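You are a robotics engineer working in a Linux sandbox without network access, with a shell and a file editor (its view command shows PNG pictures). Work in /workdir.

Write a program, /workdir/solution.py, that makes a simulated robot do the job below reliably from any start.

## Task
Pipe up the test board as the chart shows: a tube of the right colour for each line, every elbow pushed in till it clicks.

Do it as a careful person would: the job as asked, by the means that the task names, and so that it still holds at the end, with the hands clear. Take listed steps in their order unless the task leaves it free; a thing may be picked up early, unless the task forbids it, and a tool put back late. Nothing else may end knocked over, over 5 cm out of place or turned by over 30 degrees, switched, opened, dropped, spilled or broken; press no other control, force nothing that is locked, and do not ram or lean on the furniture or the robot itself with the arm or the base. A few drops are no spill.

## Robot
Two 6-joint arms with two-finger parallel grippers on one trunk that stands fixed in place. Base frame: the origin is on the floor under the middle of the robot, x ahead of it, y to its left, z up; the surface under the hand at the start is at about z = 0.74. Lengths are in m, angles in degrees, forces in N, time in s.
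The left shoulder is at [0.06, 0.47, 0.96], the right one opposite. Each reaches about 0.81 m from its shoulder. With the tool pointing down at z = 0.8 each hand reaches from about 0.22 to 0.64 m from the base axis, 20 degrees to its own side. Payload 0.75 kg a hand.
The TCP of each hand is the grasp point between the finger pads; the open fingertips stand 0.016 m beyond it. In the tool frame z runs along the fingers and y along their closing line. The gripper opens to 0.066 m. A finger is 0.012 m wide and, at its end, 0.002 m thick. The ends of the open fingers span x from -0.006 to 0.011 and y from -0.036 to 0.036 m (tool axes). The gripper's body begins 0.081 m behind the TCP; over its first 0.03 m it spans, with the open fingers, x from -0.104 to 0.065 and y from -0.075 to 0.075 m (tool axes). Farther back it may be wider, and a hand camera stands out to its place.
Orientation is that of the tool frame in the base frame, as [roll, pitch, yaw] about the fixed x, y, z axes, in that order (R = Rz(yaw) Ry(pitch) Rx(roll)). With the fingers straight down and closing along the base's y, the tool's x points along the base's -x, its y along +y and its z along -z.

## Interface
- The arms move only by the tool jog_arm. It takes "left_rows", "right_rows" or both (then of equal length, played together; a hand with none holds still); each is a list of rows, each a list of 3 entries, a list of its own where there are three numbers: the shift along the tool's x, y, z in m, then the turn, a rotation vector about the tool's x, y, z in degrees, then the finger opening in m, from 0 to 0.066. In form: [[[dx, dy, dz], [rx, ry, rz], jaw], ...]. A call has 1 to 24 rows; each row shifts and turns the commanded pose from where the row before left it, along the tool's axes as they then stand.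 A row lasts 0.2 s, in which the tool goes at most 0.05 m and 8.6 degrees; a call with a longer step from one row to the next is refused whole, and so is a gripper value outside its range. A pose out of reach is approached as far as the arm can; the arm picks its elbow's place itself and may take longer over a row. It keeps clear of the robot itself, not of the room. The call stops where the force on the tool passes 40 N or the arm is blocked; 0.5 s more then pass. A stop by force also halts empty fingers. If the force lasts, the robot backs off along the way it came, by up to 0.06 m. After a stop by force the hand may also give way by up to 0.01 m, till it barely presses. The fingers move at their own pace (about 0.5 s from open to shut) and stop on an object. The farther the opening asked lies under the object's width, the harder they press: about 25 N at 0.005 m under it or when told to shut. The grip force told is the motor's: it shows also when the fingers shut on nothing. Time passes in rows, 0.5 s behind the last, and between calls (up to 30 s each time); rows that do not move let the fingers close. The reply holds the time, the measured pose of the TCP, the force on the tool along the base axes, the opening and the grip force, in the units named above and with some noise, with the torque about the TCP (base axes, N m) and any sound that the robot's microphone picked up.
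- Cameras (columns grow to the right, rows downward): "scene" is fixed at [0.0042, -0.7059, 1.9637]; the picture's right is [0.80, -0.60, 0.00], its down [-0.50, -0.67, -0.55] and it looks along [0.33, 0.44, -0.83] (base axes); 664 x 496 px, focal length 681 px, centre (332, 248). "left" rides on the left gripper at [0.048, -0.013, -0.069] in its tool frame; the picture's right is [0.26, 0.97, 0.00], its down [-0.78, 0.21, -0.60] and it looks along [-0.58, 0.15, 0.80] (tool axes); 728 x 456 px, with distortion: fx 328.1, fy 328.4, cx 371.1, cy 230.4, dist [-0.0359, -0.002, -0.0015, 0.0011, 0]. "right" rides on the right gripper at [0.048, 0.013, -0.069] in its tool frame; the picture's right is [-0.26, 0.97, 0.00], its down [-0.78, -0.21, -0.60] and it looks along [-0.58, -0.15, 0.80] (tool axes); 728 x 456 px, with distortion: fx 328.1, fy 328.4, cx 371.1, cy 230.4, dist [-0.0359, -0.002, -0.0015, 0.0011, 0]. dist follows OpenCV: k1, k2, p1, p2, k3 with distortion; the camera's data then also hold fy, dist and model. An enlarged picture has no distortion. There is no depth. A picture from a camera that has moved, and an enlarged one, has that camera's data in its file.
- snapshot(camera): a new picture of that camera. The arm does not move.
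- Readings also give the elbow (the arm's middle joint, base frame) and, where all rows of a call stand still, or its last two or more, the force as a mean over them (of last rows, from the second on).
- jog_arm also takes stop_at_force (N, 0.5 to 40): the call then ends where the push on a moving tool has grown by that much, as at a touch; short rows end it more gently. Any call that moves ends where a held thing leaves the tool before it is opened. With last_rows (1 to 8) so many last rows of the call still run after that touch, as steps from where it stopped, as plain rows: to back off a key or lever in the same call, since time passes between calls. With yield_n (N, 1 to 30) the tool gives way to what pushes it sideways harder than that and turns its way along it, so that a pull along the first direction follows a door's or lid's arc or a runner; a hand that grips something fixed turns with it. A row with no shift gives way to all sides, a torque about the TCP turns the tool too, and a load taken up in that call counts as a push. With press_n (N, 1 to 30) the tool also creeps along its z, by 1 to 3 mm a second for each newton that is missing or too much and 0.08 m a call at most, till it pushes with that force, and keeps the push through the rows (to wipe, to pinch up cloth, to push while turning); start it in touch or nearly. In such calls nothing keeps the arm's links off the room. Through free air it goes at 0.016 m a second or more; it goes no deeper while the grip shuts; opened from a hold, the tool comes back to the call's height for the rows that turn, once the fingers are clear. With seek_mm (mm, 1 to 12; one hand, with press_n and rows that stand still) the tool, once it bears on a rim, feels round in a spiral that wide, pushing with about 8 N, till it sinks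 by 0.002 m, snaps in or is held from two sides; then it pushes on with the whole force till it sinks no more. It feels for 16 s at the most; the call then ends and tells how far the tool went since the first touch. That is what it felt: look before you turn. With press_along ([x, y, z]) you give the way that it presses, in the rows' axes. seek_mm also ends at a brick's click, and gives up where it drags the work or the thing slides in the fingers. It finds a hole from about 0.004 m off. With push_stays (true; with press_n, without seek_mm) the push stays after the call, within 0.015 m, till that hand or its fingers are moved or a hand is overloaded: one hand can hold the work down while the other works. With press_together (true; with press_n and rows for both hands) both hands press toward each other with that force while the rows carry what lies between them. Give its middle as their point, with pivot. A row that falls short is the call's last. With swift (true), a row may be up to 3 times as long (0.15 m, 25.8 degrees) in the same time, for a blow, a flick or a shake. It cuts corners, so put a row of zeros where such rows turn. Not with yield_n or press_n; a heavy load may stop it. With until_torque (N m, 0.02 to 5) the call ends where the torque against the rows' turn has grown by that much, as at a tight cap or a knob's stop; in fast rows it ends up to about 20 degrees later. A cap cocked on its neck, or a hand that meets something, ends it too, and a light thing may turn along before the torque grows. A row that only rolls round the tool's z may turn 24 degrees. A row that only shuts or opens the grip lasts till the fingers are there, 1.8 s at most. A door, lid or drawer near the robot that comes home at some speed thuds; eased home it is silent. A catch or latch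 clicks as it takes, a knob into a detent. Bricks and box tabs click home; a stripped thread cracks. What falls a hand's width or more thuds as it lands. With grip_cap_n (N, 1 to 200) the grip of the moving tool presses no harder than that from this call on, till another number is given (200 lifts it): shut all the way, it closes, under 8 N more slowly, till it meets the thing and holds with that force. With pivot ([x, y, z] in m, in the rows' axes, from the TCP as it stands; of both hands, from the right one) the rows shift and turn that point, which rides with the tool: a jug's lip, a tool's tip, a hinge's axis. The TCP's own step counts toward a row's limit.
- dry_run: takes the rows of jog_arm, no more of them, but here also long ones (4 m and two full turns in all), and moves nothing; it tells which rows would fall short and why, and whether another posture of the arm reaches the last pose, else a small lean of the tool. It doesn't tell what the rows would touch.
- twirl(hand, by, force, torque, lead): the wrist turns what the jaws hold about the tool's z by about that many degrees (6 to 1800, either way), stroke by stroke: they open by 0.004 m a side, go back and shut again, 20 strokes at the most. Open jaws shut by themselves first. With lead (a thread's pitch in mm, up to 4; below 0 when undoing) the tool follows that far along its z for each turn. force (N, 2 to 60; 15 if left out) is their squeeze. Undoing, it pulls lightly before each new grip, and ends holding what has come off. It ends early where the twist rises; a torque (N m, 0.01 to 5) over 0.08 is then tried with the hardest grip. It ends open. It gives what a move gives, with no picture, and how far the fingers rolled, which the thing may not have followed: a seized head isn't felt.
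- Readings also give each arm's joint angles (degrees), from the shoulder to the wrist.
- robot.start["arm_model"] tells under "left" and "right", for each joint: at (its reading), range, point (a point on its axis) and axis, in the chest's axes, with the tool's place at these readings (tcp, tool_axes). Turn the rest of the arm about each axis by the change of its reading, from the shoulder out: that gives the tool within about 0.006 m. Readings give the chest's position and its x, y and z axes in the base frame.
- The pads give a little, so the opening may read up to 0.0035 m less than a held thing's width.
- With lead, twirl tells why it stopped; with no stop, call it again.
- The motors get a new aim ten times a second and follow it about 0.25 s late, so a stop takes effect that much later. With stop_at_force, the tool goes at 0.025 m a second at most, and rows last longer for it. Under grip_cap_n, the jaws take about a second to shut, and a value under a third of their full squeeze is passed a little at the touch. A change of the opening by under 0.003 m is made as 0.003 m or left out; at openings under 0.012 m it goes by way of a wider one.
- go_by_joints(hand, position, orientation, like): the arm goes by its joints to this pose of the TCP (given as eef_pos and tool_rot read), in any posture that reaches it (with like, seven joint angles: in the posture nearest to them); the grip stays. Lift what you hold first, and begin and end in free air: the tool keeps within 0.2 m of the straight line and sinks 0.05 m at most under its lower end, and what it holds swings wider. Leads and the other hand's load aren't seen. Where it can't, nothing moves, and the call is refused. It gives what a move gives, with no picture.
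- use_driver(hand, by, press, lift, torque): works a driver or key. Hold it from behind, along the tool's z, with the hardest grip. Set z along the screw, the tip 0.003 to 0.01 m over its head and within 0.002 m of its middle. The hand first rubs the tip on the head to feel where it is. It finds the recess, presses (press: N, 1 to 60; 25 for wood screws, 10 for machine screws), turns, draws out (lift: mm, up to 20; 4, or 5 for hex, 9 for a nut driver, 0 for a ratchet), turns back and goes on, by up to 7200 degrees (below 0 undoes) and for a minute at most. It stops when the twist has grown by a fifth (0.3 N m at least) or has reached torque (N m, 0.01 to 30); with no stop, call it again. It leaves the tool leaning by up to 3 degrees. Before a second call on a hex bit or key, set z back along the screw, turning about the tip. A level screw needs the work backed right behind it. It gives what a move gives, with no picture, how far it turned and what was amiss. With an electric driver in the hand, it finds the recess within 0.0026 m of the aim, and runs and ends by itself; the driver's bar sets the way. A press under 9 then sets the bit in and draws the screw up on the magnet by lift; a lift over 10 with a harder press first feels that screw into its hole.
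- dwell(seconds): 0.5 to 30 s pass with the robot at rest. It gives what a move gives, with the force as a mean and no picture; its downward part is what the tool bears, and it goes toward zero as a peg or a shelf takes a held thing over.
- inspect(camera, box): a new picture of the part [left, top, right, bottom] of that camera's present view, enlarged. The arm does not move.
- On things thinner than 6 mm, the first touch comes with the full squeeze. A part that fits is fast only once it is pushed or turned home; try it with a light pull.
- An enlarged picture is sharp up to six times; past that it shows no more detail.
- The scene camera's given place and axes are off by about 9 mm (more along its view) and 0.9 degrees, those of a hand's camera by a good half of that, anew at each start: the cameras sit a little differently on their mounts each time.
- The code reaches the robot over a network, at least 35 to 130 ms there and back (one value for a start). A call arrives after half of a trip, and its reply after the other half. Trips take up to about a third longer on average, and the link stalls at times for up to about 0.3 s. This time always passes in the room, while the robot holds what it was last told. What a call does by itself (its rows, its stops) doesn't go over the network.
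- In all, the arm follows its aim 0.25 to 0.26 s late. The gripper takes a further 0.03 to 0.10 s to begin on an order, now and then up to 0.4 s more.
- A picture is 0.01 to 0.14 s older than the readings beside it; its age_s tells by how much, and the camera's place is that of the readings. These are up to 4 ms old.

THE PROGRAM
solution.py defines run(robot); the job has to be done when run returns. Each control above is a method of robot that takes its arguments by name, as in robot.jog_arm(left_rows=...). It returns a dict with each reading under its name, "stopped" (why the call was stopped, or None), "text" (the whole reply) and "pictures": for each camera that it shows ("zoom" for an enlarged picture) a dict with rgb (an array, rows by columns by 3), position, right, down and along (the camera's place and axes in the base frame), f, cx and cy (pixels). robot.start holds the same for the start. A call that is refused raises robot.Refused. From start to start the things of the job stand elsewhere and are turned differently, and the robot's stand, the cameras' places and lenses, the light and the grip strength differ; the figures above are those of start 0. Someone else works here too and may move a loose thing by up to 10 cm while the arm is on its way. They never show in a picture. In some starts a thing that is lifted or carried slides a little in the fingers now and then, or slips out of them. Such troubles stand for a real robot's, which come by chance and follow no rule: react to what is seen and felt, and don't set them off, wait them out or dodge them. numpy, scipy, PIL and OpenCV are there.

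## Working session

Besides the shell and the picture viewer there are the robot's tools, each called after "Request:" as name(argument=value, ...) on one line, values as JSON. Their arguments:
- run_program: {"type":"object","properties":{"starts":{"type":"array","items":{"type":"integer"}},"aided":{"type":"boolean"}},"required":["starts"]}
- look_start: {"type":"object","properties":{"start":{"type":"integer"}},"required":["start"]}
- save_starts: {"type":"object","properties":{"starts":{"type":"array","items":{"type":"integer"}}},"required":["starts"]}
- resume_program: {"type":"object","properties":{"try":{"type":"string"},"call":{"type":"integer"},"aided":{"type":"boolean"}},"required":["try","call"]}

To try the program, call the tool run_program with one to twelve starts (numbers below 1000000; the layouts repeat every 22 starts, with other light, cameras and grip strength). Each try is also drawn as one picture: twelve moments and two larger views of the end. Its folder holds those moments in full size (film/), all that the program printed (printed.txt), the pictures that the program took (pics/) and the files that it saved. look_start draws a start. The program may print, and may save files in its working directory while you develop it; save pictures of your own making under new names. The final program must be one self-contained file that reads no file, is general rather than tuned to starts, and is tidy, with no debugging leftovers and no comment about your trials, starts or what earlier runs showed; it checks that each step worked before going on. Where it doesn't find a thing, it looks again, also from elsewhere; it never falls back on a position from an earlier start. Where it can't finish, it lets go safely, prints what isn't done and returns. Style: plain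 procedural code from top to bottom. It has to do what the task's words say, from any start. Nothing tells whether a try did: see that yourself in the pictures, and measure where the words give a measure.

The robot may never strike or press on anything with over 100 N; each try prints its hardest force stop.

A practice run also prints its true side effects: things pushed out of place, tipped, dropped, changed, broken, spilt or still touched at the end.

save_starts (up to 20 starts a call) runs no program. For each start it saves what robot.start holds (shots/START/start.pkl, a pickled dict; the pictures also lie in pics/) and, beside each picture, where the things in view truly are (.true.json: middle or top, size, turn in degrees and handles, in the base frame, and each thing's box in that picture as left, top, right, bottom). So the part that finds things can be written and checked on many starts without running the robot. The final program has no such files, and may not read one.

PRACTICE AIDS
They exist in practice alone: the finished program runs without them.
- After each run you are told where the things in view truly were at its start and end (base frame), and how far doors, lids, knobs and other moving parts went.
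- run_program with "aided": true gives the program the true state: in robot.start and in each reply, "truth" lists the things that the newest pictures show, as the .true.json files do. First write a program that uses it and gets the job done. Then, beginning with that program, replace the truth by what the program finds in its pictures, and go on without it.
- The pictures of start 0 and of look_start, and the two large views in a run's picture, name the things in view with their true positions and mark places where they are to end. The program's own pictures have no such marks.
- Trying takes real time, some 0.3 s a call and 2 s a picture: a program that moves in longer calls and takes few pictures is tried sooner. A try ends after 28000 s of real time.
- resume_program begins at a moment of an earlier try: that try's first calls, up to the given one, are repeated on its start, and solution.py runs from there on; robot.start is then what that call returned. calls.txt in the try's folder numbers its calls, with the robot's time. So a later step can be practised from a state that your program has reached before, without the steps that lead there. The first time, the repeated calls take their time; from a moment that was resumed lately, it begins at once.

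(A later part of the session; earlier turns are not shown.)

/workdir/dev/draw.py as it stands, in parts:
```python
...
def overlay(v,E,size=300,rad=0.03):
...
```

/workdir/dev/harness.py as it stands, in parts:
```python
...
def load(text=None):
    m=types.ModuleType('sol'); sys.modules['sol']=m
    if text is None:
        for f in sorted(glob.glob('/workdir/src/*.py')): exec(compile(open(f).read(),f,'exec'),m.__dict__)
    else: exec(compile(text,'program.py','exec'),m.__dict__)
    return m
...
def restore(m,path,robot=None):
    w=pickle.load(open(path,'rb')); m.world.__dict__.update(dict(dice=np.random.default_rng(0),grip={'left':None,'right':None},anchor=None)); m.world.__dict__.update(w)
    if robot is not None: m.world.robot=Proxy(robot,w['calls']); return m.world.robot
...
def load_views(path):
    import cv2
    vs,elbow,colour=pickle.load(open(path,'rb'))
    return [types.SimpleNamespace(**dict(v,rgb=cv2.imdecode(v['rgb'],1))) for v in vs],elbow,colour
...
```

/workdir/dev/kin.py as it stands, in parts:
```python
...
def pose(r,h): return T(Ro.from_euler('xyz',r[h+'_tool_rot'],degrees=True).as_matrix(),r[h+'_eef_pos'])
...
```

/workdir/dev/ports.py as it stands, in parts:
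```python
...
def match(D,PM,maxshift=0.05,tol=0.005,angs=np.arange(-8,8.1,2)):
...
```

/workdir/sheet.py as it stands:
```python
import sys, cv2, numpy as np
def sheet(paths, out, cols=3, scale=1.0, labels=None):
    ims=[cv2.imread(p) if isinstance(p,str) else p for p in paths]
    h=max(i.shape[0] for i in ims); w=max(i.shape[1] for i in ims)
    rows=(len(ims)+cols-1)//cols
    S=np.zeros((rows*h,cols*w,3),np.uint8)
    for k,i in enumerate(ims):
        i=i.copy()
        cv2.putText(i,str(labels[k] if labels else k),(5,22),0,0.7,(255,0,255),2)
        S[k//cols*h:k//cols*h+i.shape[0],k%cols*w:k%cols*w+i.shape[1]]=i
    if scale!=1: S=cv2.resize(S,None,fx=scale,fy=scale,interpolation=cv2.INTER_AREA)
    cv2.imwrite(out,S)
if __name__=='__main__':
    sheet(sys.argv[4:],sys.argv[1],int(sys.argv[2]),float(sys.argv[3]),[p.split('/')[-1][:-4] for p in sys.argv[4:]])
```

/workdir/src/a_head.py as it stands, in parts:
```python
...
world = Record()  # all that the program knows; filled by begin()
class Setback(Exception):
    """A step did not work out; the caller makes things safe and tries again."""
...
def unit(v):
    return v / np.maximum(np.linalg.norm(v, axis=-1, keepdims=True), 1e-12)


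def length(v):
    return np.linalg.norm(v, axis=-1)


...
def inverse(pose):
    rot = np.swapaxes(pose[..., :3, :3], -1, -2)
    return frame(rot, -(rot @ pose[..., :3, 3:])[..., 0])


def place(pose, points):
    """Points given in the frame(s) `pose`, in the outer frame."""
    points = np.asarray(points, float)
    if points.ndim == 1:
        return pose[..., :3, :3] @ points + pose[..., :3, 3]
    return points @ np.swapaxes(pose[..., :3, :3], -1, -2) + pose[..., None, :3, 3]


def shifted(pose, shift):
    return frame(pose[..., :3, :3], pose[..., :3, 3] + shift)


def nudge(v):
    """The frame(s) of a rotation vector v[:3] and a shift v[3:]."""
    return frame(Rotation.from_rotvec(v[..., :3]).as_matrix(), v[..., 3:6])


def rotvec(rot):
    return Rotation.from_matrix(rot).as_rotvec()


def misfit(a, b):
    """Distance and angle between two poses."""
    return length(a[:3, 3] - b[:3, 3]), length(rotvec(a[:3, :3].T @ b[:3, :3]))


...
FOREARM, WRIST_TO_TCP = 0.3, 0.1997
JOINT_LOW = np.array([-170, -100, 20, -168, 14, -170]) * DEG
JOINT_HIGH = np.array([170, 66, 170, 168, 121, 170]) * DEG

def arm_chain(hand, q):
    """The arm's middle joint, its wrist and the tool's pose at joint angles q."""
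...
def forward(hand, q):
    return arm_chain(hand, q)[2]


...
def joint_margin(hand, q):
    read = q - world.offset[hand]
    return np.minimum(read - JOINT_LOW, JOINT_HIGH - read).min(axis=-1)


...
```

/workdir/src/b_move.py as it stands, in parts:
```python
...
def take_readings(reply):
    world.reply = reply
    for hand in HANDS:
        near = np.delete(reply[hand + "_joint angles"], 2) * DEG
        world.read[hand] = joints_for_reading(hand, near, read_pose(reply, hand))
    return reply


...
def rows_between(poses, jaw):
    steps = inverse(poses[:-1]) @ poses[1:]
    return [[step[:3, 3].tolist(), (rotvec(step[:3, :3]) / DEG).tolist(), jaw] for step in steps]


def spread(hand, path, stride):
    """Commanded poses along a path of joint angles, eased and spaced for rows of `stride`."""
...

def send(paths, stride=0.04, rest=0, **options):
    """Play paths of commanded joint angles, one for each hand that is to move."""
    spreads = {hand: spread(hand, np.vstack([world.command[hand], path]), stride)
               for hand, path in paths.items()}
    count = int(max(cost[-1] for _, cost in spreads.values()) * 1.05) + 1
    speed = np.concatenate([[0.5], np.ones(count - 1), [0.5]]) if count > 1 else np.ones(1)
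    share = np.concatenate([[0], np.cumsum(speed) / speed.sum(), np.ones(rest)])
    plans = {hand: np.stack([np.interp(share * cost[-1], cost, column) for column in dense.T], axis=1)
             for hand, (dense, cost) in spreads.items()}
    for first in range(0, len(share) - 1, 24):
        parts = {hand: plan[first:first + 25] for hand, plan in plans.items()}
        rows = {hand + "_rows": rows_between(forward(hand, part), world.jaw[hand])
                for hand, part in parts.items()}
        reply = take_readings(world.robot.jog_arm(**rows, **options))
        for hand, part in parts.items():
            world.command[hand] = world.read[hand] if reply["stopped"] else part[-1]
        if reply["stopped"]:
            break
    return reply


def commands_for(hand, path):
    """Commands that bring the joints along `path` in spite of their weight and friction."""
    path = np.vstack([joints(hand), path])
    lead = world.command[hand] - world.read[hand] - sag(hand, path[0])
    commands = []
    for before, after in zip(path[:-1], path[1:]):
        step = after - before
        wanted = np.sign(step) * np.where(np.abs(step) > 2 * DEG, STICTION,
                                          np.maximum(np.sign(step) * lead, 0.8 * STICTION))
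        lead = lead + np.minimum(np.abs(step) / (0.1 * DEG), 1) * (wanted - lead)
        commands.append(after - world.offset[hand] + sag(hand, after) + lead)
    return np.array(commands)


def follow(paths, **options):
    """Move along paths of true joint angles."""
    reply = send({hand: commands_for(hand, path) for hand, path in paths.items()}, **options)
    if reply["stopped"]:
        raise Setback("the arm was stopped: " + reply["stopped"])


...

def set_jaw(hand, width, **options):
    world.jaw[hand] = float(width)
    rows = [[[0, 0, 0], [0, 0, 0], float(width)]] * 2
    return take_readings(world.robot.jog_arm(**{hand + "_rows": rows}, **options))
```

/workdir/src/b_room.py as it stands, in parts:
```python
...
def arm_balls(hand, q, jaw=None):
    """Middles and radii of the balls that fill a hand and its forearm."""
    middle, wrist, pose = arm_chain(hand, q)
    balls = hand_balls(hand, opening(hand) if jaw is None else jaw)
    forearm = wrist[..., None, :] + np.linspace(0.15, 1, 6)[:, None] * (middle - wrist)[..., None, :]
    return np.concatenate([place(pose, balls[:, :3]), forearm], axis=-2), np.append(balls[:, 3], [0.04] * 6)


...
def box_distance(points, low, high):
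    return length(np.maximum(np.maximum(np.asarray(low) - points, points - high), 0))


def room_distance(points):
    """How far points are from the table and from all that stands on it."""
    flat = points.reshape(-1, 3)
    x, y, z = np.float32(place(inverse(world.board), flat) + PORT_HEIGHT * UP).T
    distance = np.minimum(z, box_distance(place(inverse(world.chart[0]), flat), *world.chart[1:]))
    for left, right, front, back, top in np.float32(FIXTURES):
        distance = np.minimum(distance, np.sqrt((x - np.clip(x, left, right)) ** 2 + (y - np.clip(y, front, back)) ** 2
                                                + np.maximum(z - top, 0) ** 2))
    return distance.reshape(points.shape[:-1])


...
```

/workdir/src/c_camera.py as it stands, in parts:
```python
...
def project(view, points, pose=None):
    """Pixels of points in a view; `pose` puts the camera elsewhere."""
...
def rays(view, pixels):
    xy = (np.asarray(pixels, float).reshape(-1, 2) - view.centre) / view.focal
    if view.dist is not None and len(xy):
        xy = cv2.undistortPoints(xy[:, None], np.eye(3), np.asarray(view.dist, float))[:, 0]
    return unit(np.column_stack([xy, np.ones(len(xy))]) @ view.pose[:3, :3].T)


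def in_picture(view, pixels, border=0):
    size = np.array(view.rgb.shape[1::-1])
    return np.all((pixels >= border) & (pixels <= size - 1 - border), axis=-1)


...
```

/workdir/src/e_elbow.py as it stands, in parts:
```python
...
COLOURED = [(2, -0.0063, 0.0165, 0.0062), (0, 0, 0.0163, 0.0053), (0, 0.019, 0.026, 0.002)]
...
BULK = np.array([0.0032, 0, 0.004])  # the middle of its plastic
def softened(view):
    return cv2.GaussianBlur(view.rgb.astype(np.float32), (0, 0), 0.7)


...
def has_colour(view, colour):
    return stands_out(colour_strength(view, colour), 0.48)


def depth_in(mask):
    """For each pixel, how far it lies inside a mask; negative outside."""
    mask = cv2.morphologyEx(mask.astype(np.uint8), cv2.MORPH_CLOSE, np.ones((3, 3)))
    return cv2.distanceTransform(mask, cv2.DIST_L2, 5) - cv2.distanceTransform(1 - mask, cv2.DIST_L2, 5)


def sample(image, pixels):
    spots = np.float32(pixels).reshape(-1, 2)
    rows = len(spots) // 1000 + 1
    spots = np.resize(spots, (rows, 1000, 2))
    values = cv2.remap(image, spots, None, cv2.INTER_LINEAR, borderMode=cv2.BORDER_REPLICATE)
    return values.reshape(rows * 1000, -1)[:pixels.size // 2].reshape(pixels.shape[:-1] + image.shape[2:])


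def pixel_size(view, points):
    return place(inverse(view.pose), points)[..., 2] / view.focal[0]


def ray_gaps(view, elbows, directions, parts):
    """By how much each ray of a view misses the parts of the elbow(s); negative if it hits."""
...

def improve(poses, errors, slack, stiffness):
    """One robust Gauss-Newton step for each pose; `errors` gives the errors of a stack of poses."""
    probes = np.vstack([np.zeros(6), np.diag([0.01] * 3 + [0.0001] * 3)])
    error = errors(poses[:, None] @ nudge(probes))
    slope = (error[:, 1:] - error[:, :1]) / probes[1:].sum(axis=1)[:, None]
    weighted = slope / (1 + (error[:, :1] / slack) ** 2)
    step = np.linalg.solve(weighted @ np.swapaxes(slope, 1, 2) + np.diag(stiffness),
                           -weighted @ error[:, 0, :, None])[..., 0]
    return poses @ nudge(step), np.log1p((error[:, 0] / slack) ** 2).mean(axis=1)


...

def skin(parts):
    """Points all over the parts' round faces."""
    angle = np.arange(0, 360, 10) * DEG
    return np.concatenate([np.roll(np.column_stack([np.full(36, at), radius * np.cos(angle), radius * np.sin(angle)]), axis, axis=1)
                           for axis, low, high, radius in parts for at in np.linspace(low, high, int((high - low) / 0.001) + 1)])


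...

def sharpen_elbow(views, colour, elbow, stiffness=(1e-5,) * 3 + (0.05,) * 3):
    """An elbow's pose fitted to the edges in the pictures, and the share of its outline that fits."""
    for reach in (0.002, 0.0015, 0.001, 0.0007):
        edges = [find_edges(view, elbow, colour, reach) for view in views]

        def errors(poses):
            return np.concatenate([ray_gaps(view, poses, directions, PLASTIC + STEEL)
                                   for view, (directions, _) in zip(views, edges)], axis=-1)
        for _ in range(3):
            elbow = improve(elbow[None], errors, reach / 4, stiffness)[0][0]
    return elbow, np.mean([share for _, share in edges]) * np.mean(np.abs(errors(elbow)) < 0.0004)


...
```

```bash
cd /workdir && grep -h "out of reach" runs/030*/log.txt | cut -c1-330 | head -4; grep -h "pop" runs/030*/log.txt | cut -c1-250 | head; ls runs | tail -22; ls runs/030_start1 | sed 's/[0-9]\{4\}/N/' | sort | uniq -c; python3 dev/sum.py 030; df -h /workdir | tail -1
```

```text
[434 690s]    reply: {'left hand out of reach, approached as far as the arm can': "row 20 (row 20: the arm would meet the robot's body; short by 0.014 m and 3.0 degrees)"}
[289 472s]    reply: {'right hand out of reach, approached as far as the arm can': "row 3 (row 3: the arm would meet the robot's body; short by 0.006 m and 0.0 degrees)"}
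[290 473s]    reply: {'right hand out of reach, approached as far as the arm can': "row 1 (row 1: the arm would meet the robot's body; short by 0.006 m and 1.0 degrees)"}
[291 473s]    reply: {'right hand out of reach, approached as far as the arm can': "row 1 (row 1: the arm would meet the robot's body; short by 0.006 m and 1.0 degrees)"}
[208 327s]    reply: {'heard': 'pop'}
026_start11
026_start12
026_start13
026_start14
026_start15
026_start16
026_start17
026_start18
026_start19
027_start0
027_start3
028_start3
029_start3
030_start0
030_start1
030_start2
030_start3
030_start4
030_start6
031_start0
032_start0
033_start3
      1 calls.txt
     24 cpN.pkl
      1 end.pkl
      1 film
      1 film.png
      1 log.txt
      9 nN_hanging.jpg
     22 nN_held.jpg
      3 nN_offset.jpg
     11 nN_refit.jpg
      1 pics
      1 printed.txt
      1 program.py
      1 rec.pkl
      1 solution.py
      9 vN_hanging.pkl
     22 vN_held.pkl
     11 vN_refit.pkl
030_start0 |57-- {l r5 y6 b5 b4} {r y5 g4 b5} |103-- {l r5 y7 b5 b3} 
  120 l:red[A,UP]r |132t- h.70 |159-b h.89 <<187 the fingers missed the elbow>> |187-b h.77 <<208 the fingers missed the elbow>> |208-b h.90 <<229 the fingers missed the elbow>> |229-b h.84 |255sb SNAP(1/7) |275s-a |290-ba SNAP(1/8) |308-- |308-- {l y6 b6 b3} 
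  325 l:yellow[AUX,C]r |337t- h.65 h.64 |403-b h.74 |432sb <434 {'left hand out of reach, approached as far as the> 
  !!cv2.error: OpenCV(4.12.0) /io/opencv/modules/imgproc/src/imgwarp.cpp:1703: error: (-215:Assertion fa
030_start1 |56-- {l r2 y1 b6 b4} {r y4 g4 b1} 
  102 r:green[DOWN,B]l |113-t h.85 |146b- <<174 the hanging elbow was not found>> |174b- <<208 the elbow does not come to rest>> |208b- h.75 |230bs SNAP(1/4) |249-sa |267b-a SNAP(1/5) |282-- |282-- {r y6 b2} 
  300 r:yellow[AUX,C]r |312-t h.55 h.70 h.81 <<366 the fingers missed the elbow>> |366-t h.75 |394s- |412-b h.76 |433sb SNAP(1/6) |452s-a |470-ba SNAP(1/7) |488-- |488-- {l r0 y2 b6 b4} 
  506 l:blue[P,2]l |519t- h.83 |544-s |559b- h.57 |583bs SNAP(1/5) |600-sa |616b-a SNAP(1/8) |635-- 
  !!SystemError: dev stop
030_start2 |56-- {l r5 y2 b5 b-4} {r y0 g-1 b1} 
  102 r:yellow[AUX,C]r |115-t h.48 h.64 |142s- |160-b h.70 |180sb SNAP(1/4) |197s-a <208 {'heard': 'pop'}> |214-ba SNAP(1/9) |234-- |234-- {l r6 y3 b6 b3} 
  251 l:red[A,UP]r |262t- h.79 |290-b h.39 h.80 |322sb SNAP(1/8) |341s-a |356-ba SNAP(1/7) |373-- |373-- {l y3 b6 b3} 
  390 l:yellow[OUT,X]r |402t- h.58 h.75 |443-b h.67 |472sb <474 {'stopped': 'stopped in row 12 (right hand): the h> <<474 the arm was stopped: stopped in row 12 (right hand): the held thing left the tool; the commanded pose is now the measured one>> |474sb <<474 the tube slipped out of the right hand>> |474s- 
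  !!cv2.error: OpenCV(4.12.0) /io/opencv/modules/imgproc/src/imgwarp.cpp:1703: error: (-215:Assertion fa
030_start3 |57-- {l r1 y2 b4 b4} {r y4 g2 b5} |104-- {l r2 y0 b3 b3} |121-- {r y5 g3 b6} 
  138 r:yellow[AUX,C]r |149-t h.84 <<170 the fingers missed the elbow>> |170-t h.84 |193s- |208-b h.52 h.46 h.57 <<240 the fingers missed the elbow>> |240-b h.86 |261sb SNAP(1/5) |279s-a <289 {'right hand out of reach, approached as far as th> <<298 the fingers missed the elbow>> |298s-a <300 {'right hand out of reach, approached as far as th> <<319 the fingers missed the elbow>> |319s-a <321 {'right hand out of reach, approached as far as th> 
  !!cv2.error: OpenCV(4.12.0) /io/opencv/modules/imgproc/src/imgwarp.cpp:1703: error: (-215:Assertion fa
030_start4 |57-- {l r5 y4 b4 b3} {r y4 g-0 b5} |103-- {l r5 y5 b4 b3} 
  120 l:red[A,UP]r <129 {'stopped': 'stopped in row 1 (left hand): the for> <<131 the fingers missed the tube>> |131-- |131-- {l r5 y4 b4 b4} 
  148 l:red[A,UP]r |162t- h.79 |183-b |200s- |213-b h.71 h.85 <<257 the fingers missed the elbow>> |257-b h.68 |281sb SNAP(1/3) |300s-a |317-ba SNAP(1/5) |333-- |333-- {r y5 g3 b5} 
  350 r:yellow[AUX,C]r |362-t h.67 |389s- |403-b h.80 h.87 <<445 the fingers missed the elbow>> |445-b h.47 h.78 |472sb <474 {'left hand out of reach, approached as far as the> 
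  !!cv2.error: OpenCV(4.12.0) /io/opencv/modules/imgproc/src/imgwarp.cpp:1703: error: (-215:Assertion fa
030_start6 |56-- {l r3 y-0 b-0 b-2} {r y3 g-4 b3} |102-- {l r5 y1 b-1 b-5} 
  119 l:red[A,UP]r |131t- h.80 |161-b |176s- |193-b h.78 <<218 the fingers missed the elbow>> |218-b h.75 |243sb SNAP(1/7) |264s-a |280-ba SNAP(1/7) |297-- |297-- {r y5 g1 b5} 
  313 r:yellow[AUX,C]r |325-t h.70 <<354 the fingers missed the elbow>> |354-t <<389 the elbow does not come to rest>> |389-t h.56 |412s- |428-b h.56 h.71 |468sb SNAP(1/4) |486s-a |501-ba SNAP(1/7) |521-- |521-- {r g0 b5} 
  539 r:green[B,DOWN]r |551-t h.73 |579s- |598-b h.70 h.75 <<638 the fingers missed the elbow>> |638-b h.66 |663sb <<668 a pose is out of reach>> |668sb <<675 a pose is out of reach>> |675sb <<675 no way was found to port B>> |675sb <<675 no way was found to port B>> 
  !!sol.Setback: no way was found to port B
/dev/vda        252G  4.2G   77G   6% /
```

```bash
cd /workdir && cat solution.py | head -60; cat dev/draw.py dev/notes.sh dev/py
```

```text
import sys; sys.path.insert(0,'/workdir/dev')
from harness import *
def run(robot):
    m=load(); P=Proxy(robot); m.begin(P); w=m.world; D=m.DEG; rng=np.random.default_rng(1); out=[]
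    for h in m.HANDS:
        o=m.OTHER[h]
        m.follow({o:m.leg({o:m.joints(o)},{o:m.solve_joints(o,m.tool_pose([0.4,-0.6*m.SIDE[o],1.05],10*D,0,0))[0]})[o]})
        m.follow({h:m.leg({h:m.joints(h)},{h:m.solve_joints(h,m.tool_pose([0.36,-0.15*m.SIDE[h],1.02],40*D,0,0))[0]})[h]})
        n=0
        while n<170:
            p=rng.uniform([0.1,-0.35,0.8],[0.4,0.35,1.25]); T=m.tool_pose(p,rng.uniform(20,120)*D,m.SIDE[h]*rng.uniform(-50,130)*D,rng.uniform(-3.1,3.1))
            q,mg=m.solve_joints(h,T)
            if mg<3*D: continue
            path=m.leg({h:w.command[h]},{h:q})[h]
            if m.joint_margin(h,path).min()<2*D: continue
            path=path[np.linspace(0,len(path)-1,min(len(path),25)).round().astype(int)]
            n+=1
            try: r=robot.dry_run(**{h+'_rows':m.rows_between(m.forward(h,path),0.03)})
            except robot.Refused as e: continue
            out.append((h,path,r['text'],m.joints(o)))
    pickle.dump(out,open('probe.pkl','wb'))
import cv2,numpy as np,sys
def overlay(v,E,size=300,rad=0.03):
    m=sys.modules['sol']
    c=m.project(v,m.place(E,[0.004,0,0.009])); s=rad/m.pixel_size(v,E[:3,3]); 
    g=np.linspace(-s,s,size); px=np.stack(np.meshgrid(g,g),-1)+c
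    im=cv2.remap(v.rgb,np.float32(px),None,cv2.INTER_LINEAR)[...,::-1].copy(); d=m.rays(v,px.reshape(-1,2))
    for ps,col in((m.PLASTIC,(255,0,255)),(m.STEEL,(255,255,0))):
        k=(m.ray_gaps(v,E,d,ps)<0).reshape(size,size).astype(np.uint8); cv2.drawContours(im,cv2.findContours(k,cv2.RETR_LIST,cv2.CHAIN_APPROX_NONE)[0],-1,col,1)
    return im
#!/bin/bash
# notes.sh cols scale [pattern] [dir]: sheet of the note pictures of the newest try
d=${4:-$(ls -d /workdir/runs/* | tail -1)}; cd $d; rm -f /workdir/tmp/a.png; python3 /workdir/sheet.py /workdir/tmp/a.png $1 $2 $(ls n*${3}*.jpg)
#!/bin/bash
rm -f /workdir/tmp/a.png; ulimit -v 2500000; OMP_NUM_THREADS=1 OPENBLAS_NUM_THREADS=1 PYTHONPATH=/workdir/dev:/workdir:$PYTHONPATH timeout ${T:-300} python3 -u "$@" 2>&1
```

```bash
cd /workdir && ls runs/030_start6/ | grep -v "^cp" | sed 's/[0-9]\{4\}/N/' | sort | uniq -c; ls runs/03[12]*/ | grep -E "near|far|at\.|^runs"; tail -5 runs/030_start2/printed.txt; cat runs/030_start2/calls.txt | sed -n '205,209p' | cut -c1-200; sed -n 1,3p runs/030_start2/calls.txt | cut -c1-200
```

```text
      1 calls.txt
      1 end.pkl
      1 film
      1 film.png
      1 log.txt
     11 nN_hanging.jpg
     23 nN_held.jpg
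      3 nN_offset.jpg
     16 nN_refit.jpg
      1 pics
      1 printed.txt
      1 program.py
      1 rec.pkl
      1 solution.py
     11 vN_hanging.pkl
     23 vN_held.pkl
     16 vN_refit.pkl
runs/031_start0/:
n0180_far.jpg
n0182_near.jpg
n0186_at.jpg
v0180_far.pkl
v0182_near.pkl
v0186_at.pkl
runs/032_start0/:
n0179_far.jpg
n0182_near.jpg
n0185_at.jpg
v0179_far.pkl
v0182_near.pkl
v0185_at.pkl
ended by error("OpenCV(4.12.0) /io/opencv/modules/imgproc/src/imgwarp.cpp:1703: error: (-215:Assertion failed) !_map1.empty() in function 'remap'\n")
filled 4 mishaps 2 calls 479 real 711
205 323.2 s inspect
206 323.3 s inspect
207 325.4 s jog_arm
208 326.7 s jog_arm
209 327.9 s jog_arm
1 2.3 s jog_arm
2 6.2 s jog_arm
3 6.3 s snapshot
```

```bash
cd /workdir && python3 - <<'E'
import re
s=open('src/e_elbow.py').read()
old=s[s.index('def improve('):s.index('def skin(')]
new='''def improve(poses, errors, slack, stiffness, expected=None):
    """One robust Gauss-Newton step for each pose; `stiffness` damps it, and ties it to a pose expected."""
    probes = np.vstack([np.zeros(6), np.diag([0.01] * 3 + [0.0001] * 3)])
    error = errors(poses[:, None] @ nudge(probes))
    slope = (error[:, 1:] - error[:, :1]) / probes[1:].sum(axis=1)[:, None]
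    weighted = slope / (1 + (error[:, :1] / slack) ** 2)
    away = inverse(poses if expected is None else expected) @ poses
    away, stiffness = np.hstack([rotvec(away[:, :3, :3]), away[:, :3, 3]]), np.repeat(stiffness, 3)
    step = np.linalg.solve(weighted @ np.swapaxes(slope, 1, 2) + np.diag(stiffness),
                           -weighted @ error[:, 0, :, None] - (stiffness * away)[..., None])[..., 0]
    cost = np.log1p((error[:, 0] / slack) ** 2).sum(axis=1) + away ** 2 @ stiffness / slack ** 2
    return poses @ nudge(step), cost


def match_elbow(views, colour, guesses, expected=None, stiffness=(8, 1e5)):
    """Of many guesses at an elbow's pose, the one that grows into the best match with the pictures."""
    middle = place(guesses, BULK).mean(axis=0)
    disc = np.mgrid[-0.024:0.024:0.0018, -0.024:0.024:0.0018].reshape(2, -1).T
    disc = disc[length(disc) < 0.024]
    patches = []
    for view in views:
        scale = pixel_size(view, middle)
        pixels = project(view, middle) + disc / scale
        pixels = pixels[in_picture(view, pixels)]
        lit = sample(softened(view), pixels).max(axis=-1) > 64
        patches.append((view, rays(view, pixels), -scale * sample(depth_in(has_colour(view, colour)), pixels),
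                        np.where(lit, 1, 0.3 * (expected is None))))

    for blur, keep in zip([0.003] * 4 + [0.002] * 2 + [0.0012] * 3, (96, 48, 24, 16, 12, 8, 6, 4, 1)):
        def errors(poses):
            return np.concatenate([
                weight * (np.tanh(ray_gaps(view, poses, directions, COLOURED) / blur) - np.tanh(gaps / blur))
                for view, directions, gaps, weight in patches], axis=-1)
        guesses, cost = improve(guesses, errors, 1.0, stiffness, expected)
        guesses = guesses[np.argsort(cost)[:keep]]
    return guesses[0]


'''
s=s.replace(old,new)
s=s.replace('def sharpen_elbow(views, colour, elbow, stiffness=(1e-5,) * 3 + (0.05,) * 3):','def sharpen_elbow(views, colour, elbow, expected=None):')
s=s.replace('improve(elbow[None], errors, reach / 4, stiffness)[0][0]','improve(elbow[None], errors, reach / 4, (1e-5, 0.05), expected)[0][0]')
open('src/e_elbow.py','w').write(s)
E
cat > tmp/t.py <<'E'
from harness import *
import re,cv2,draw
m=load(); D=m.DEG; rng=np.random.default_rng(0)
def near(views,col,exp,k=(60,3e5),n=24,turn=0.15):
    g=exp@m.nudge(rng.normal(0,[turn]*3+[0.003]*3,(n,6)))
    return m.match_elbow(views,col,g,exp,k)
rows=[]
for d in sorted(glob.glob('runs/030_*')):
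    log=open(d+'/log.txt').read().split('\n')
    for l in log:
        r=re.match(r'\[(\d+) \d+s\] held (\S+) shift \[(.*?)\] turn \[(.*?)\]',l)
        if not r: continue
        n=int(r[1]); f=f'{d}/v{n:04d}_held.pkl'
        if not os.path.exists(f): continue
        vs,E,col=load_views(f)
        if len(vs)<2: continue
        sh=np.array(r[3].split(),float)/1000; tu=np.array(r[4].split(),float)*D
        exp=E@m.inverse(m.nudge(np.r_[tu,sh]))
        t0=time.time()
        a=near(vs,col,exp); a,sa=m.sharpen_elbow(vs,col,a,exp); t1=time.time()-t0
        spots=[m.place(near([v],col,exp,n=12),m.BULK) for v in vs]
        nn=m.unit(np.cross(*[s-v.pose[:3,3] for s,v in zip(spots,vs)])); gap=(spots[0]-spots[1])@nn
        own=int(np.argmin([m.length(v.pose[:3,3]-E[:3,3]) for v in vs]))
        vs[1-own].pose=m.shifted(vs[1-own].pose,nn*gap*(1 if own==0 else -1))
        b=near(vs,col,exp); b,sb=m.sharpen_elbow(vs,col,b,exp)
        rows.append((d[-6:],n,col,float(r[2]),sa,sb,gap*1000,m.misfit(exp,a)[0]*1000,m.misfit(exp,a)[1]/D,m.misfit(exp,b)[0]*1000,m.misfit(exp,b)[1]/D,t1))
        if sb<0.55: cv2.imwrite(f'tmp/h_{d[-1]}_{n}.jpg',np.hstack([draw.overlay(v,b,200) for v in vs]))
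pickle.dump(rows,open('tmp/rows.pkl','wb'))
A=np.array([r[3:] for r in rows]); print(len(A)); print('old share, new, reconciled, gap, shiftA, turnA, shiftB, turnB, t')
for p in (0,5,25,50,75,95,100): print(p,np.percentile(np.abs(A),p,axis=0).round(2))
for r in rows:
    if r[5]<0.55 or r[10]>20: print(r[:3],np.round(r[3:11],2))
E
rm -f tmp/h_*.jpg; T=580 dev/py tmp/t.py
```

```text
88
old share, new, reconciled, gap, shiftA, turnA, shiftB, turnB, t
0 [0.24 0.34 0.24 0.01 0.3  0.15 0.09 0.5  0.18]
5 [0.48 0.53 0.59 0.06 0.39 0.73 0.41 0.72 0.18]
25 [0.69 0.76 0.79 0.25 0.92 1.67 0.81 1.47 0.2 ]
50 [0.8  0.82 0.87 0.54 1.53 3.12 1.41 2.64 0.22]
75 [0.88 0.89 0.91 1.08 3.03 6.78 2.86 7.12 0.23]
95 [ 0.93  0.94  0.95  3.49  5.35 17.39  4.64 17.15  0.23]
100 [ 0.94  0.98  0.99  7.16  6.43 25.71  6.22 20.08  0.28]
('start1', 234, 'green') [ 0.91  0.34  0.3   4.1   1.05 17.52  1.91 20.08]
('start2', 206, 'yellow') [0.43 0.49 0.49 0.22 4.64 5.71 4.54 5.33]
('start6', 668, 'green') [ 0.45  0.49  0.24  7.16  5.51  5.51  3.62 11.72]
('start6', 672, 'green') [0.53 0.66 0.51 3.89 0.96 3.83 1.75 2.08]
```

```bash
cd /workdir && python3 sheet.py tmp/a.png 2 1.3 tmp/h_*.jpg runs/030_start1/n0234_held.jpg runs/030_start6/n0668_held.jpg; ls tmp/h_*
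```

```text
tmp/h_1_234.jpg
tmp/h_2_206.jpg
tmp/h_6_668.jpg
tmp/h_6_672.jpg
```

View /workdir/tmp/a.png

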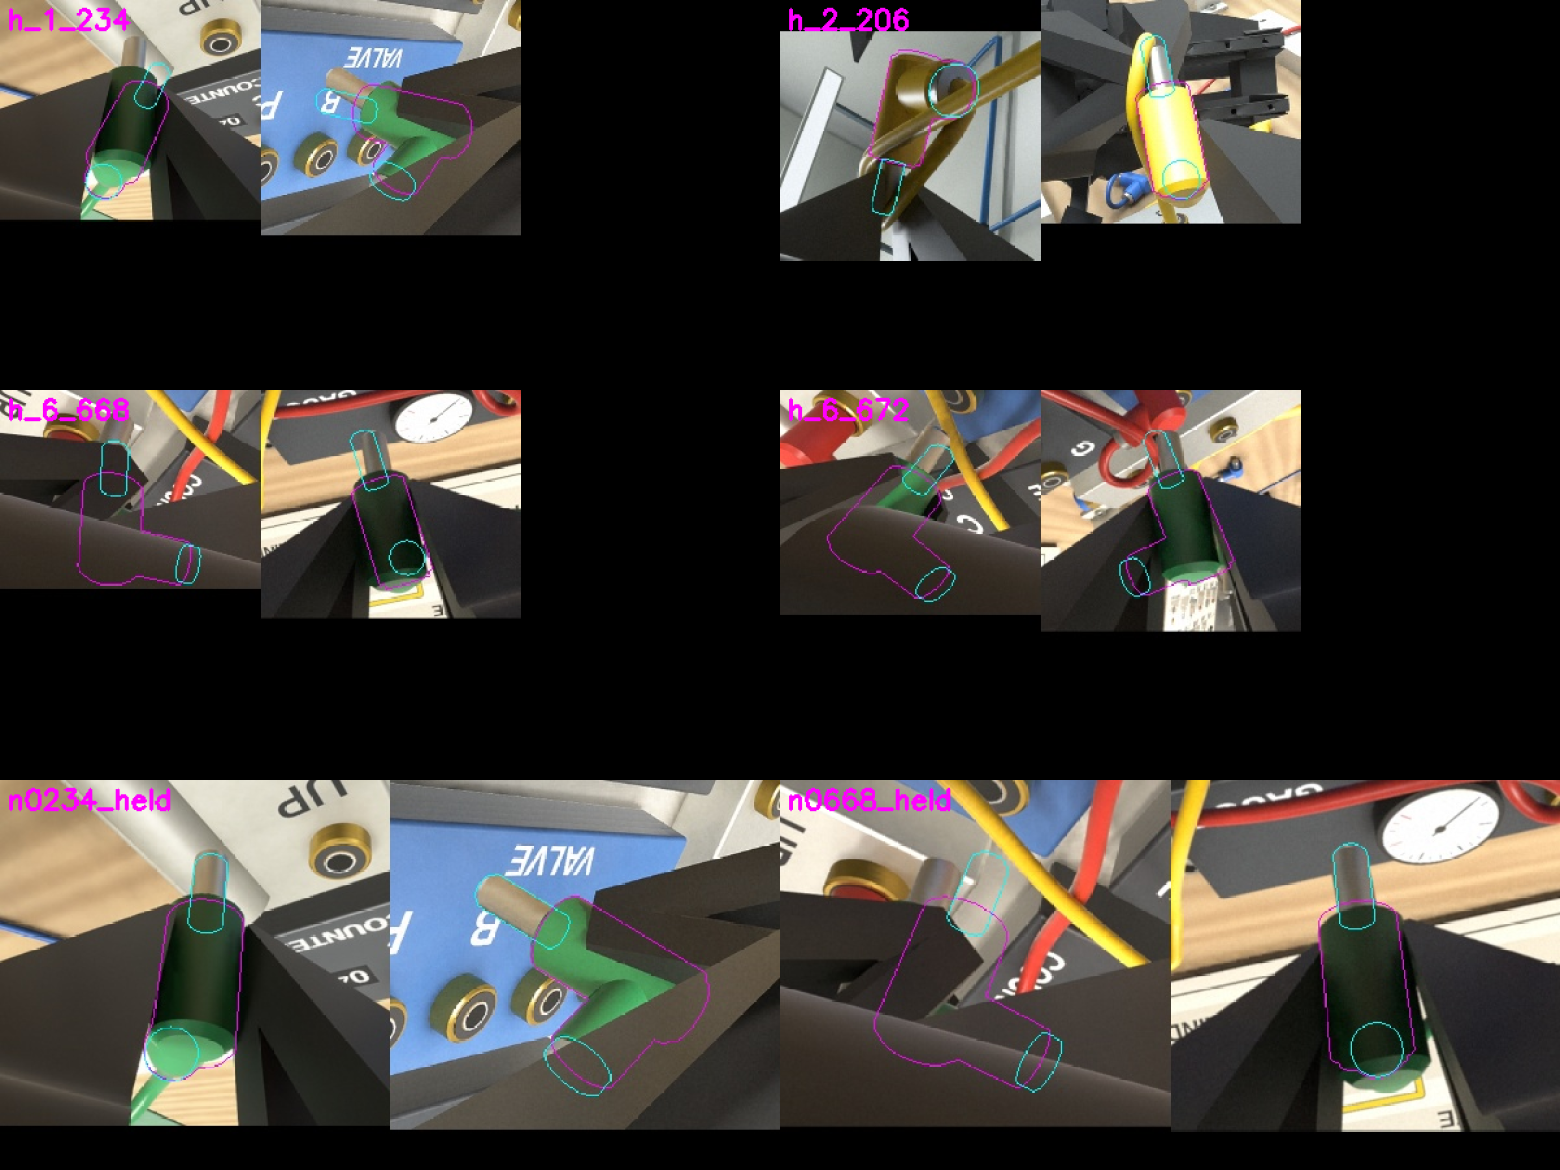

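```bash
cd /workdir && cat > tmp/t.py <<'E'
from harness import *
import re,cv2,draw
m=load(); D=m.DEG
restore(m,'runs/030_start6/cp0663.pkl')
out=[]
for f in ('runs/030_start6/v0668_held.pkl','runs/030_start1/v0234_held.pkl'):
  vs,E,col=load_views(f)
  for v in vs:
    im=v.rgb[...,::-1].copy(); c,r=v.fingers
    for i,(p,rr) in enumerate(zip(c,r)):
        if m.pixel_size(v,p)>0: cv2.circle(im,np.clip(m.project(v,p),-9999,9999).astype(int).tolist(),int(rr/m.pixel_size(v,p)),(0,255,0) if i<m.FINGER_BALLS else (0,0,255),1)
    out.append(cv2.resize(im,(600,376))); print(v.hand,m.place(m.inverse(v.pose),E[:3,3]),v.rgb.shape,v.focal)
cv2.imwrite('tmp/a.png',np.vstack([np.hstack(out[:2]),np.hstack(out[2:])]))
E
dev/py tmp/t.py
```

```text
left [-0.0937 -0.0293  0.1895] (453, 728, 3) [1418.6 1418.6]
right [-0.0014 -0.0035  0.0906] (453, 728, 3) [693.2 693.2]
left [ 0.0018 -0.0017  0.0861] (453, 728, 3) [672. 672.]
right [-0.053  -0.0279  0.172 ] (453, 728, 3) [1278. 1278.]
```

View /workdir/tmp/a.png

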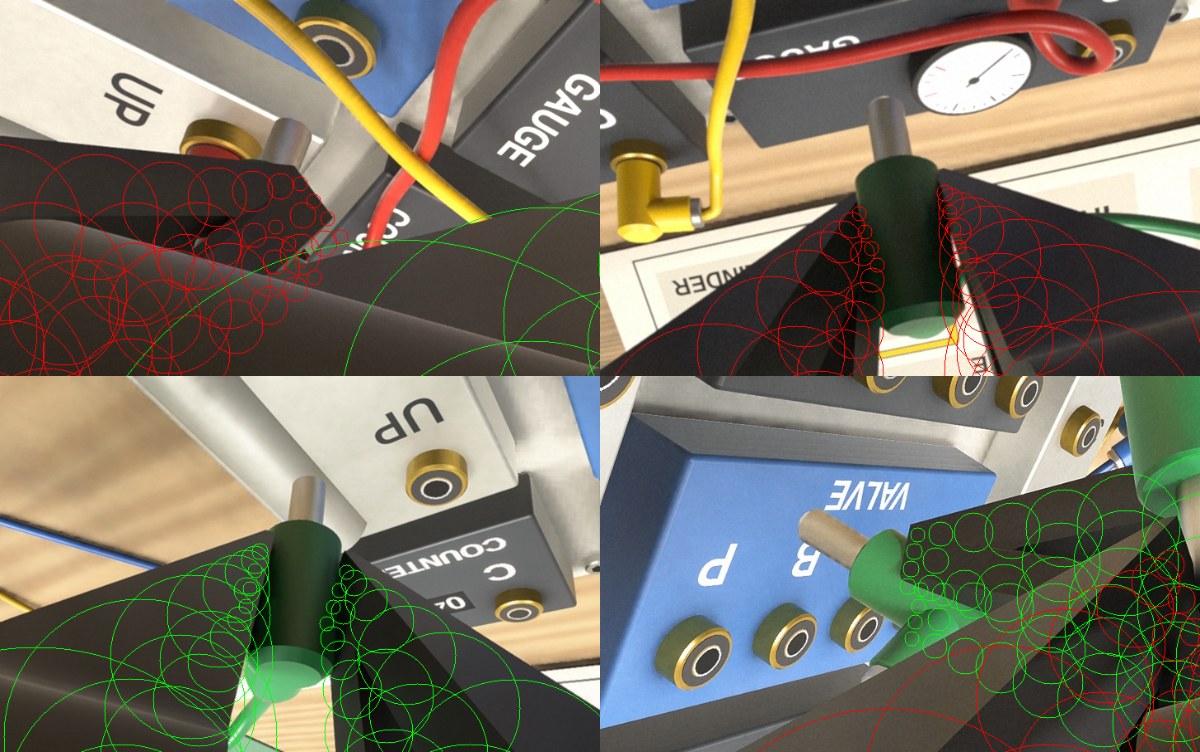

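```bash
cd /workdir && python3 - <<'E'
def edit(path,*pairs):
    s=open(path).read()
    for a,b in pairs:
        assert s.count(a)==1,(path,a,s.count(a))
        s=s.replace(a,b)
    open(path,'w').write(s)
open('dev/ed.py','w').write('''def edit(path,*pairs):
    path='/workdir/src/'+path if '/' not in path else path
    s=open(path).read()
    for a,b in pairs:
        if isinstance(a,tuple):
            i=s.index(a[0]); j=s.index(a[1],i+1) if a[1] else len(s); s=s[:i]+b+s[j:]
        else:
            assert s.count(a)==1,(path,a,s.count(a))
            s=s.replace(a,b)
    open(path,'w').write(s)
''')
E
cat > tmp/e.py <<'E'
from ed import edit
edit('a_head.py',('[-170, -100, 20, -168, 14, -170]','[-170, -30, 20, -168, 14, -170]'),('[170, 66, 170, 168, 121, 170]','[170, 66, 152, 168, 121, 170]'))
edit('b_move.py',(('def send(','def commands_for('),'''def send(paths, stride=0.04, rest=0):
    """Play paths of commanded joint angles, one for each hand that is to move."""
    spreads = {hand: spread(hand, np.vstack([world.command[hand], path]), stride)
               for hand, path in paths.items()}
    count = int(max(cost[-1] for _, cost in spreads.values()) * 1.05) + 1
    speed = np.concatenate([[0.5], np.ones(count - 1), [0.5]]) if count > 1 else np.ones(1)
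    share = np.concatenate([[0], np.cumsum(speed) / speed.sum(), np.ones(rest)])
    plans = {hand: np.stack([np.interp(share * cost[-1], cost, column) for column in dense.T], axis=1)
             for hand, (dense, cost) in spreads.items()}
    for first in range(0, len(share) - 1, 24):
        parts = {hand: plan[first:first + 25] for hand, plan in plans.items()}
        jog({hand: rows_between(forward(hand, part), world.jaw[hand]) for hand, part in parts.items()})
        world.command.update({hand: part[-1] for hand, part in parts.items()})


def jog(rows):
    """Play rows; if they are cut short, take up the commands from where the arms have got to."""
    reply = take_readings(world.robot.jog_arm(**{hand + "_rows": rows[hand] for hand in rows}))
    short = any("out of reach" in key for key in reply)
    if "pop" in str(reply.get("heard")):
        world.popped = True
    if reply["stopped"] or short:
        for hand in rows:
            world.command[hand] = world.read[hand]
            if short:
                restart_command(hand)
        raise Setback(reply["stopped"] or "a pose was out of reach")


def restart_command(hand):
    try:
        take_readings(world.robot.go_by_joints(hand=hand, position=world.reply[hand + "_eef_pos"],
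                                               orientation=world.reply[hand + "_tool_rot"],
                                               like=world.reply[hand + "_joint angles"]))
    except world.robot.Refused:
        pass


'''),
('''def follow(paths, **options):
    """Move along paths of true joint angles."""
    reply = send({hand: commands_for(hand, path) for hand, path in paths.items()}, **options)
    if reply["stopped"]:
        raise Setback("the arm was stopped: " + reply["stopped"])
''','''def follow(paths, **options):
    """Move along paths of true joint angles."""
    send({hand: commands_for(hand, path) for hand, path in paths.items()}, **options)
'''),
(('def set_jaw(',None),'''def set_jaw(hand, width):
    world.jaw[hand] = float(width)
    jog({hand: [[[0, 0, 0], [0, 0, 0], float(width)]] * 2})
'''))
edit('b_room.py',
('''    """How far points are from the table and from all that stands on it."""''','''    """How far points are from the robot's stand, from the table and from all that is fixed on it."""'''),
('''    for left, right, front, back, top in''','''    for shoulder in world.shoulder.values():
        distance = np.minimum(distance, np.hypot(np.maximum(length((flat - shoulder)[:, :2]) - 0.11, 0),
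                                                 np.maximum(flat[:, 2] - 1.0, 0)))
    distance = np.minimum(distance, box_distance(flat, (-1, -1, 0), (0.21, 1, 0.8)))
    for left, right, front, back, top in'''))
E
dev/py tmp/e.py
cat > tmp/t.py <<'E'
from harness import *
import re
m=load(); D=m.DEG
restore(m,'runs/030_start3/cp0279.pkl'); w=m.world
P=pickle.load(open('tmp/probe.pkl','rb'))
print(type(P),len(P)); 
for h in m.HANDS: w.offset[h]=np.zeros(6)
def stand(points):
    flat=points.reshape(-1,3); d=m.box_distance(flat,(-1,-1,0),(0.21,1,0.8))
    for s in w.shoulder.values(): d=np.minimum(d,np.hypot(np.maximum(m.length((flat-s)[:,:2])-0.11,0),np.maximum(flat[:,2]-1.0,0)))
    return d.reshape(points.shape[:-1])
bad=[];good=[]
for h,path,text,o in P:
    r=re.search(r'row (\d+)[^.]*robot\'s body',text); k=int(r[1]) if r else None
    c,rad=m.arm_balls(h,path,0.03); g=(stand(c)-rad).min(axis=1); mg=m.joint_margin(h,path)
    if k is not None and k<len(path): bad.append((g[k],mg[k]/D,*(path[k,:3]/D),*m.forward(h,path[k])[:3,3]))
    good+=list(np.c_[g,mg/D][1:k])
bad=np.array(bad); good=np.array(good); print(len(bad),len(good))
print(bad[(bad[:,0]>0.0)&(bad[:,1]>0)].round(3)); print('good refused by me',np.mean((good[:,0]<0.015)|(good[:,1]<0)))
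E
dev/py tmp/t.py
```

```text
<class 'tuple'> 2
Traceback (most recent call last):
  File "/workdir/tmp/t.py", line 13, in <module>
    for h,path,text,o in P:
        ^^^^^^^^^^^^^
ValueError: too many values to unpack (expected 4)
```

```bash
cd /workdir && sed -i "s#P=pickle.load(open('tmp/probe.pkl','rb'))#P=pickle.load(open('runs/033_start3/probe.pkl','rb'))#" tmp/t.py && dev/py tmp/t.py
```

```text
<class 'list'> 340
39 7694
[[  0.013  22.036  80.401  43.964  82.387   0.315   0.025   0.866]
 [  0.008  20.221  98.049  45.779  89.89    0.188  -0.04    0.924]
 [  0.016  27.066  96.929  38.934  94.219   0.198   0.042   0.904]
 [  0.023  21.819 100.283  44.181  90.879   0.16   -0.058   0.959]
 [  0.02   37.67   94.302  28.33  113.917   0.18   -0.026   0.897]
 [  0.016   7.357 111.096   8.535 144.643   0.168   0.22    0.942]
 [  0.009  37.896  77.214  19.862 114.104   0.206   0.154   0.83 ]
 [  0.03   17.112  98.39   23.786 134.279   0.203   0.26    0.943]
 [  0.013  29.151  79.27   25.163 122.849   0.284   0.23    0.88 ]
 [  0.005  21.996  67.798  44.004 119.462   0.339   0.287   0.833]
 [  0.029  17.152  70.968  48.848  71.604   0.145  -0.169   0.852]
 [  0.016  36.48   94.516  29.52  112.26    0.184   0.008   0.871]
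 [  0.036  30.947  94.981  25.231 121.053   0.16   -0.239   0.86 ]
 [  0.016  28.42   92.696  25.752 123.58    0.216  -0.04    0.905]
 [  0.037  21.465  87.1    41.773  71.462   0.151   0.14    0.86 ]
 [  0.023  12.161 102.013  20.049 139.658   0.183  -0.191   0.851]
 [  0.011  23.358  82.457  16.961 128.642   0.217  -0.218   0.831]
 [  0.005   1.775 114.677  -8.424 150.225   0.174  -0.308   1.011]
 [  0.027  13.201  93.875  16.422 138.799   0.201  -0.09    0.917]
 [  0.035  21.141  81.03   16.75  114.275   0.196  -0.053   0.857]
 [  0.027   6.884  78.469  59.116  36.596   0.136   0.161   0.846]
 [  0.036   3.611  93.393  13.955 148.389   0.227  -0.273   0.869]
 [  0.015  20.973  76.704  33.461 102.052   0.275  -0.004   0.81 ]]
good refused by me 0.0250844814140889
```

```bash
cd /workdir && cat > tmp/t.py <<'E'
from harness import *
import re,itertools
m=load(); D=m.DEG
restore(m,'runs/030_start3/cp0279.pkl'); w=m.world
P=pickle.load(open('runs/033_start3/probe.pkl','rb'))
for h in m.HANDS: w.offset[h]=np.zeros(6)
B=[];G=[]
for h,path,text,o in P:
    r=re.search(r'row (\d+)[^.]*robot\'s body',text); k=int(r[1]) if r else None
    mid,wr,T=m.arm_chain(h,path); pts=np.concatenate([m.place(T,[(0,0,-z) for z in (0,0.05,0.1,0.15,0.2)]),(wr+0.3*(mid-wr))[:,None]],axis=1)
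    sh=w.shoulder[h]
    f=np.concatenate([m.box_distance(pts,(-1,-1,0),(0.15,1,0.74)),np.hypot(m.length((pts-sh)[...,:2]),np.maximum(pts[...,2]-0.96,0)),path[:,1:3]/D],axis=1)
    if k is not None and k<len(path): B.append(np.r_[f[k],f[k-1,:6].min()])
    G+=list(f[1:k])
B=np.array(B);G=np.array(G)
print('good mins',G.min(axis=0).round(3)); 
for b in B[np.argsort(B[:,:6].min(axis=1))]: print(b[:6].round(3),b[6:12].round(2),b[12:14].round(0))
E
dev/py tmp/t.py
```

```text
good mins [  0.093   0.125   0.144   0.134   0.121   0.189   0.185   0.167   0.16    0.16    0.131   0.147 -66.977  23.542]
[0.102 0.119 0.143 0.17  0.2   0.254] [0.38 0.35 0.34 0.33 0.32 0.3 ] [ 38. 124.]
[0.102 0.137 0.177 0.22  0.263 0.315] [0.52 0.5  0.48 0.46 0.44 0.38] [31. 97.]
[0.103 0.123 0.15  0.176 0.203 0.29 ] [0.2  0.19 0.19 0.19 0.21 0.2 ] [ 15. 151.]
[0.158 0.142 0.127 0.114 0.104 0.162] [0.58 0.54 0.5  0.46 0.42 0.38] [56. 96.]
[0.106 0.153 0.2   0.247 0.295 0.302] [0.64 0.62 0.61 0.6  0.59 0.5 ] [59. 37.]
[0.106 0.142 0.184 0.228 0.274 0.336] [0.35 0.35 0.36 0.37 0.38 0.33] [ 20. 114.]
[0.108 0.132 0.158 0.186 0.214 0.297] [0.26 0.23 0.2  0.18 0.17 0.17] [ 13. 159.]
[0.109 0.125 0.141 0.157 0.173 0.257] [0.25 0.22 0.19 0.18 0.18 0.19] [ 31. 154.]
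[0.189 0.155 0.132 0.12  0.109 0.199] [0.33 0.3  0.28 0.26 0.26 0.25] [ 41. 136.]
[0.112 0.14  0.171 0.203 0.235 0.272] [0.64 0.61 0.58 0.55 0.52 0.45] [49. 72.]
[0.113 0.134 0.167 0.204 0.242 0.316] [0.3  0.3  0.3  0.3  0.31 0.28] [ 17. 129.]
[0.21  0.179 0.151 0.128 0.113 0.195] [0.33 0.32 0.32 0.32 0.34 0.31] [ 44. 119.]
[0.114 0.144 0.177 0.211 0.245 0.329] [0.28 0.24 0.21 0.17 0.14 0.15] [ -6. 165.]
[0.114 0.13  0.147 0.163 0.18  0.26 ] [0.48 0.43 0.39 0.35 0.31 0.28] [ 29. 130.]
[0.116 0.133 0.156 0.178 0.2   0.284] [0.31 0.28 0.27 0.26 0.26 0.24] [ 20. 140.]
[0.12  0.161 0.203 0.244 0.286 0.321] [0.62 0.59 0.57 0.54 0.52 0.45] [42. 71.]
[0.12  0.144 0.168 0.192 0.217 0.291] [0.25 0.27 0.29 0.32 0.35 0.31] [ 25. 121.]
[0.126 0.163 0.205 0.249 0.293 0.352] [0.44 0.42 0.4  0.39 0.38 0.33] [ 17. 114.]
[0.136 0.152 0.174 0.195 0.216 0.287] [0.49 0.46 0.43 0.41 0.39 0.34] [ 30. 112.]
[0.143 0.145 0.161 0.189 0.224 0.288] [0.51 0.49 0.47 0.45 0.43 0.37] [ 33. 102.]
[0.15  0.153 0.17  0.191 0.211 0.297] [0.26 0.24 0.22 0.22 0.22 0.21] [ 14. 148.]
[0.152 0.159 0.168 0.178 0.187 0.274] [0.23 0.22 0.22 0.23 0.25 0.23] [ 22. 143.]
[0.167 0.159 0.165 0.177 0.189 0.278] [0.24 0.21 0.2  0.2  0.21 0.2 ] [ 19. 149.]
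[0.159 0.172 0.188 0.203 0.219 0.29 ] [0.51 0.47 0.44 0.41 0.38 0.33] [ 28. 114.]
[0.17  0.17  0.181 0.194 0.207 0.294] [0.31 0.28 0.24 0.21 0.19 0.19] [ 13. 154.]
[0.171 0.176 0.188 0.199 0.211 0.272] [0.45 0.44 0.44 0.44 0.45 0.39] [39. 94.]
[0.188 0.181 0.178 0.175 0.172 0.236] [0.53 0.5  0.49 0.47 0.47 0.4 ] [46. 90.]
[0.178 0.177 0.186 0.196 0.206 0.284] [0.46 0.42 0.39 0.36 0.34 0.3 ] [ 26. 124.]
[0.22  0.21  0.2   0.191 0.181 0.245] [0.54 0.51 0.49 0.48 0.46 0.4 ] [44. 91.]
[0.183 0.182 0.188 0.198 0.213 0.285] [0.17 0.16 0.17 0.19 0.22 0.21] [ 24. 148.]
[0.194 0.184 0.184 0.194 0.212 0.288] [0.33 0.32 0.32 0.33 0.34 0.3 ] [ 25. 123.]
[0.184 0.188 0.198 0.208 0.219 0.3  ] [0.41 0.37 0.33 0.3  0.27 0.24] [ 16. 139.]
[0.208 0.192 0.189 0.197 0.217 0.27 ] [0.51 0.5  0.5  0.49 0.49 0.42] [44. 82.]
[0.21  0.201 0.198 0.195 0.192 0.276] [0.25 0.25 0.25 0.27 0.29 0.26] [ 24. 134.]
[0.203 0.211 0.221 0.231 0.24  0.32 ] [0.27 0.25 0.24 0.23 0.24 0.22] [  9. 145.]
[0.259 0.273 0.287 0.3   0.314 0.378] [0.18 0.17 0.18 0.21 0.24 0.22] [-10. 145.]
[0.272 0.276 0.281 0.285 0.29  0.36 ] [0.21 0.19 0.18 0.19 0.21 0.2 ] [ -8. 150.]
[0.487 0.527 0.567 0.607 0.647 0.599] [0.32 0.34 0.37 0.4  0.44 0.38] [-40.  98.]
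[0.507 0.514 0.523 0.532 0.541 0.517] [0.37 0.35 0.34 0.33 0.34 0.3 ] [-49. 124.]
```

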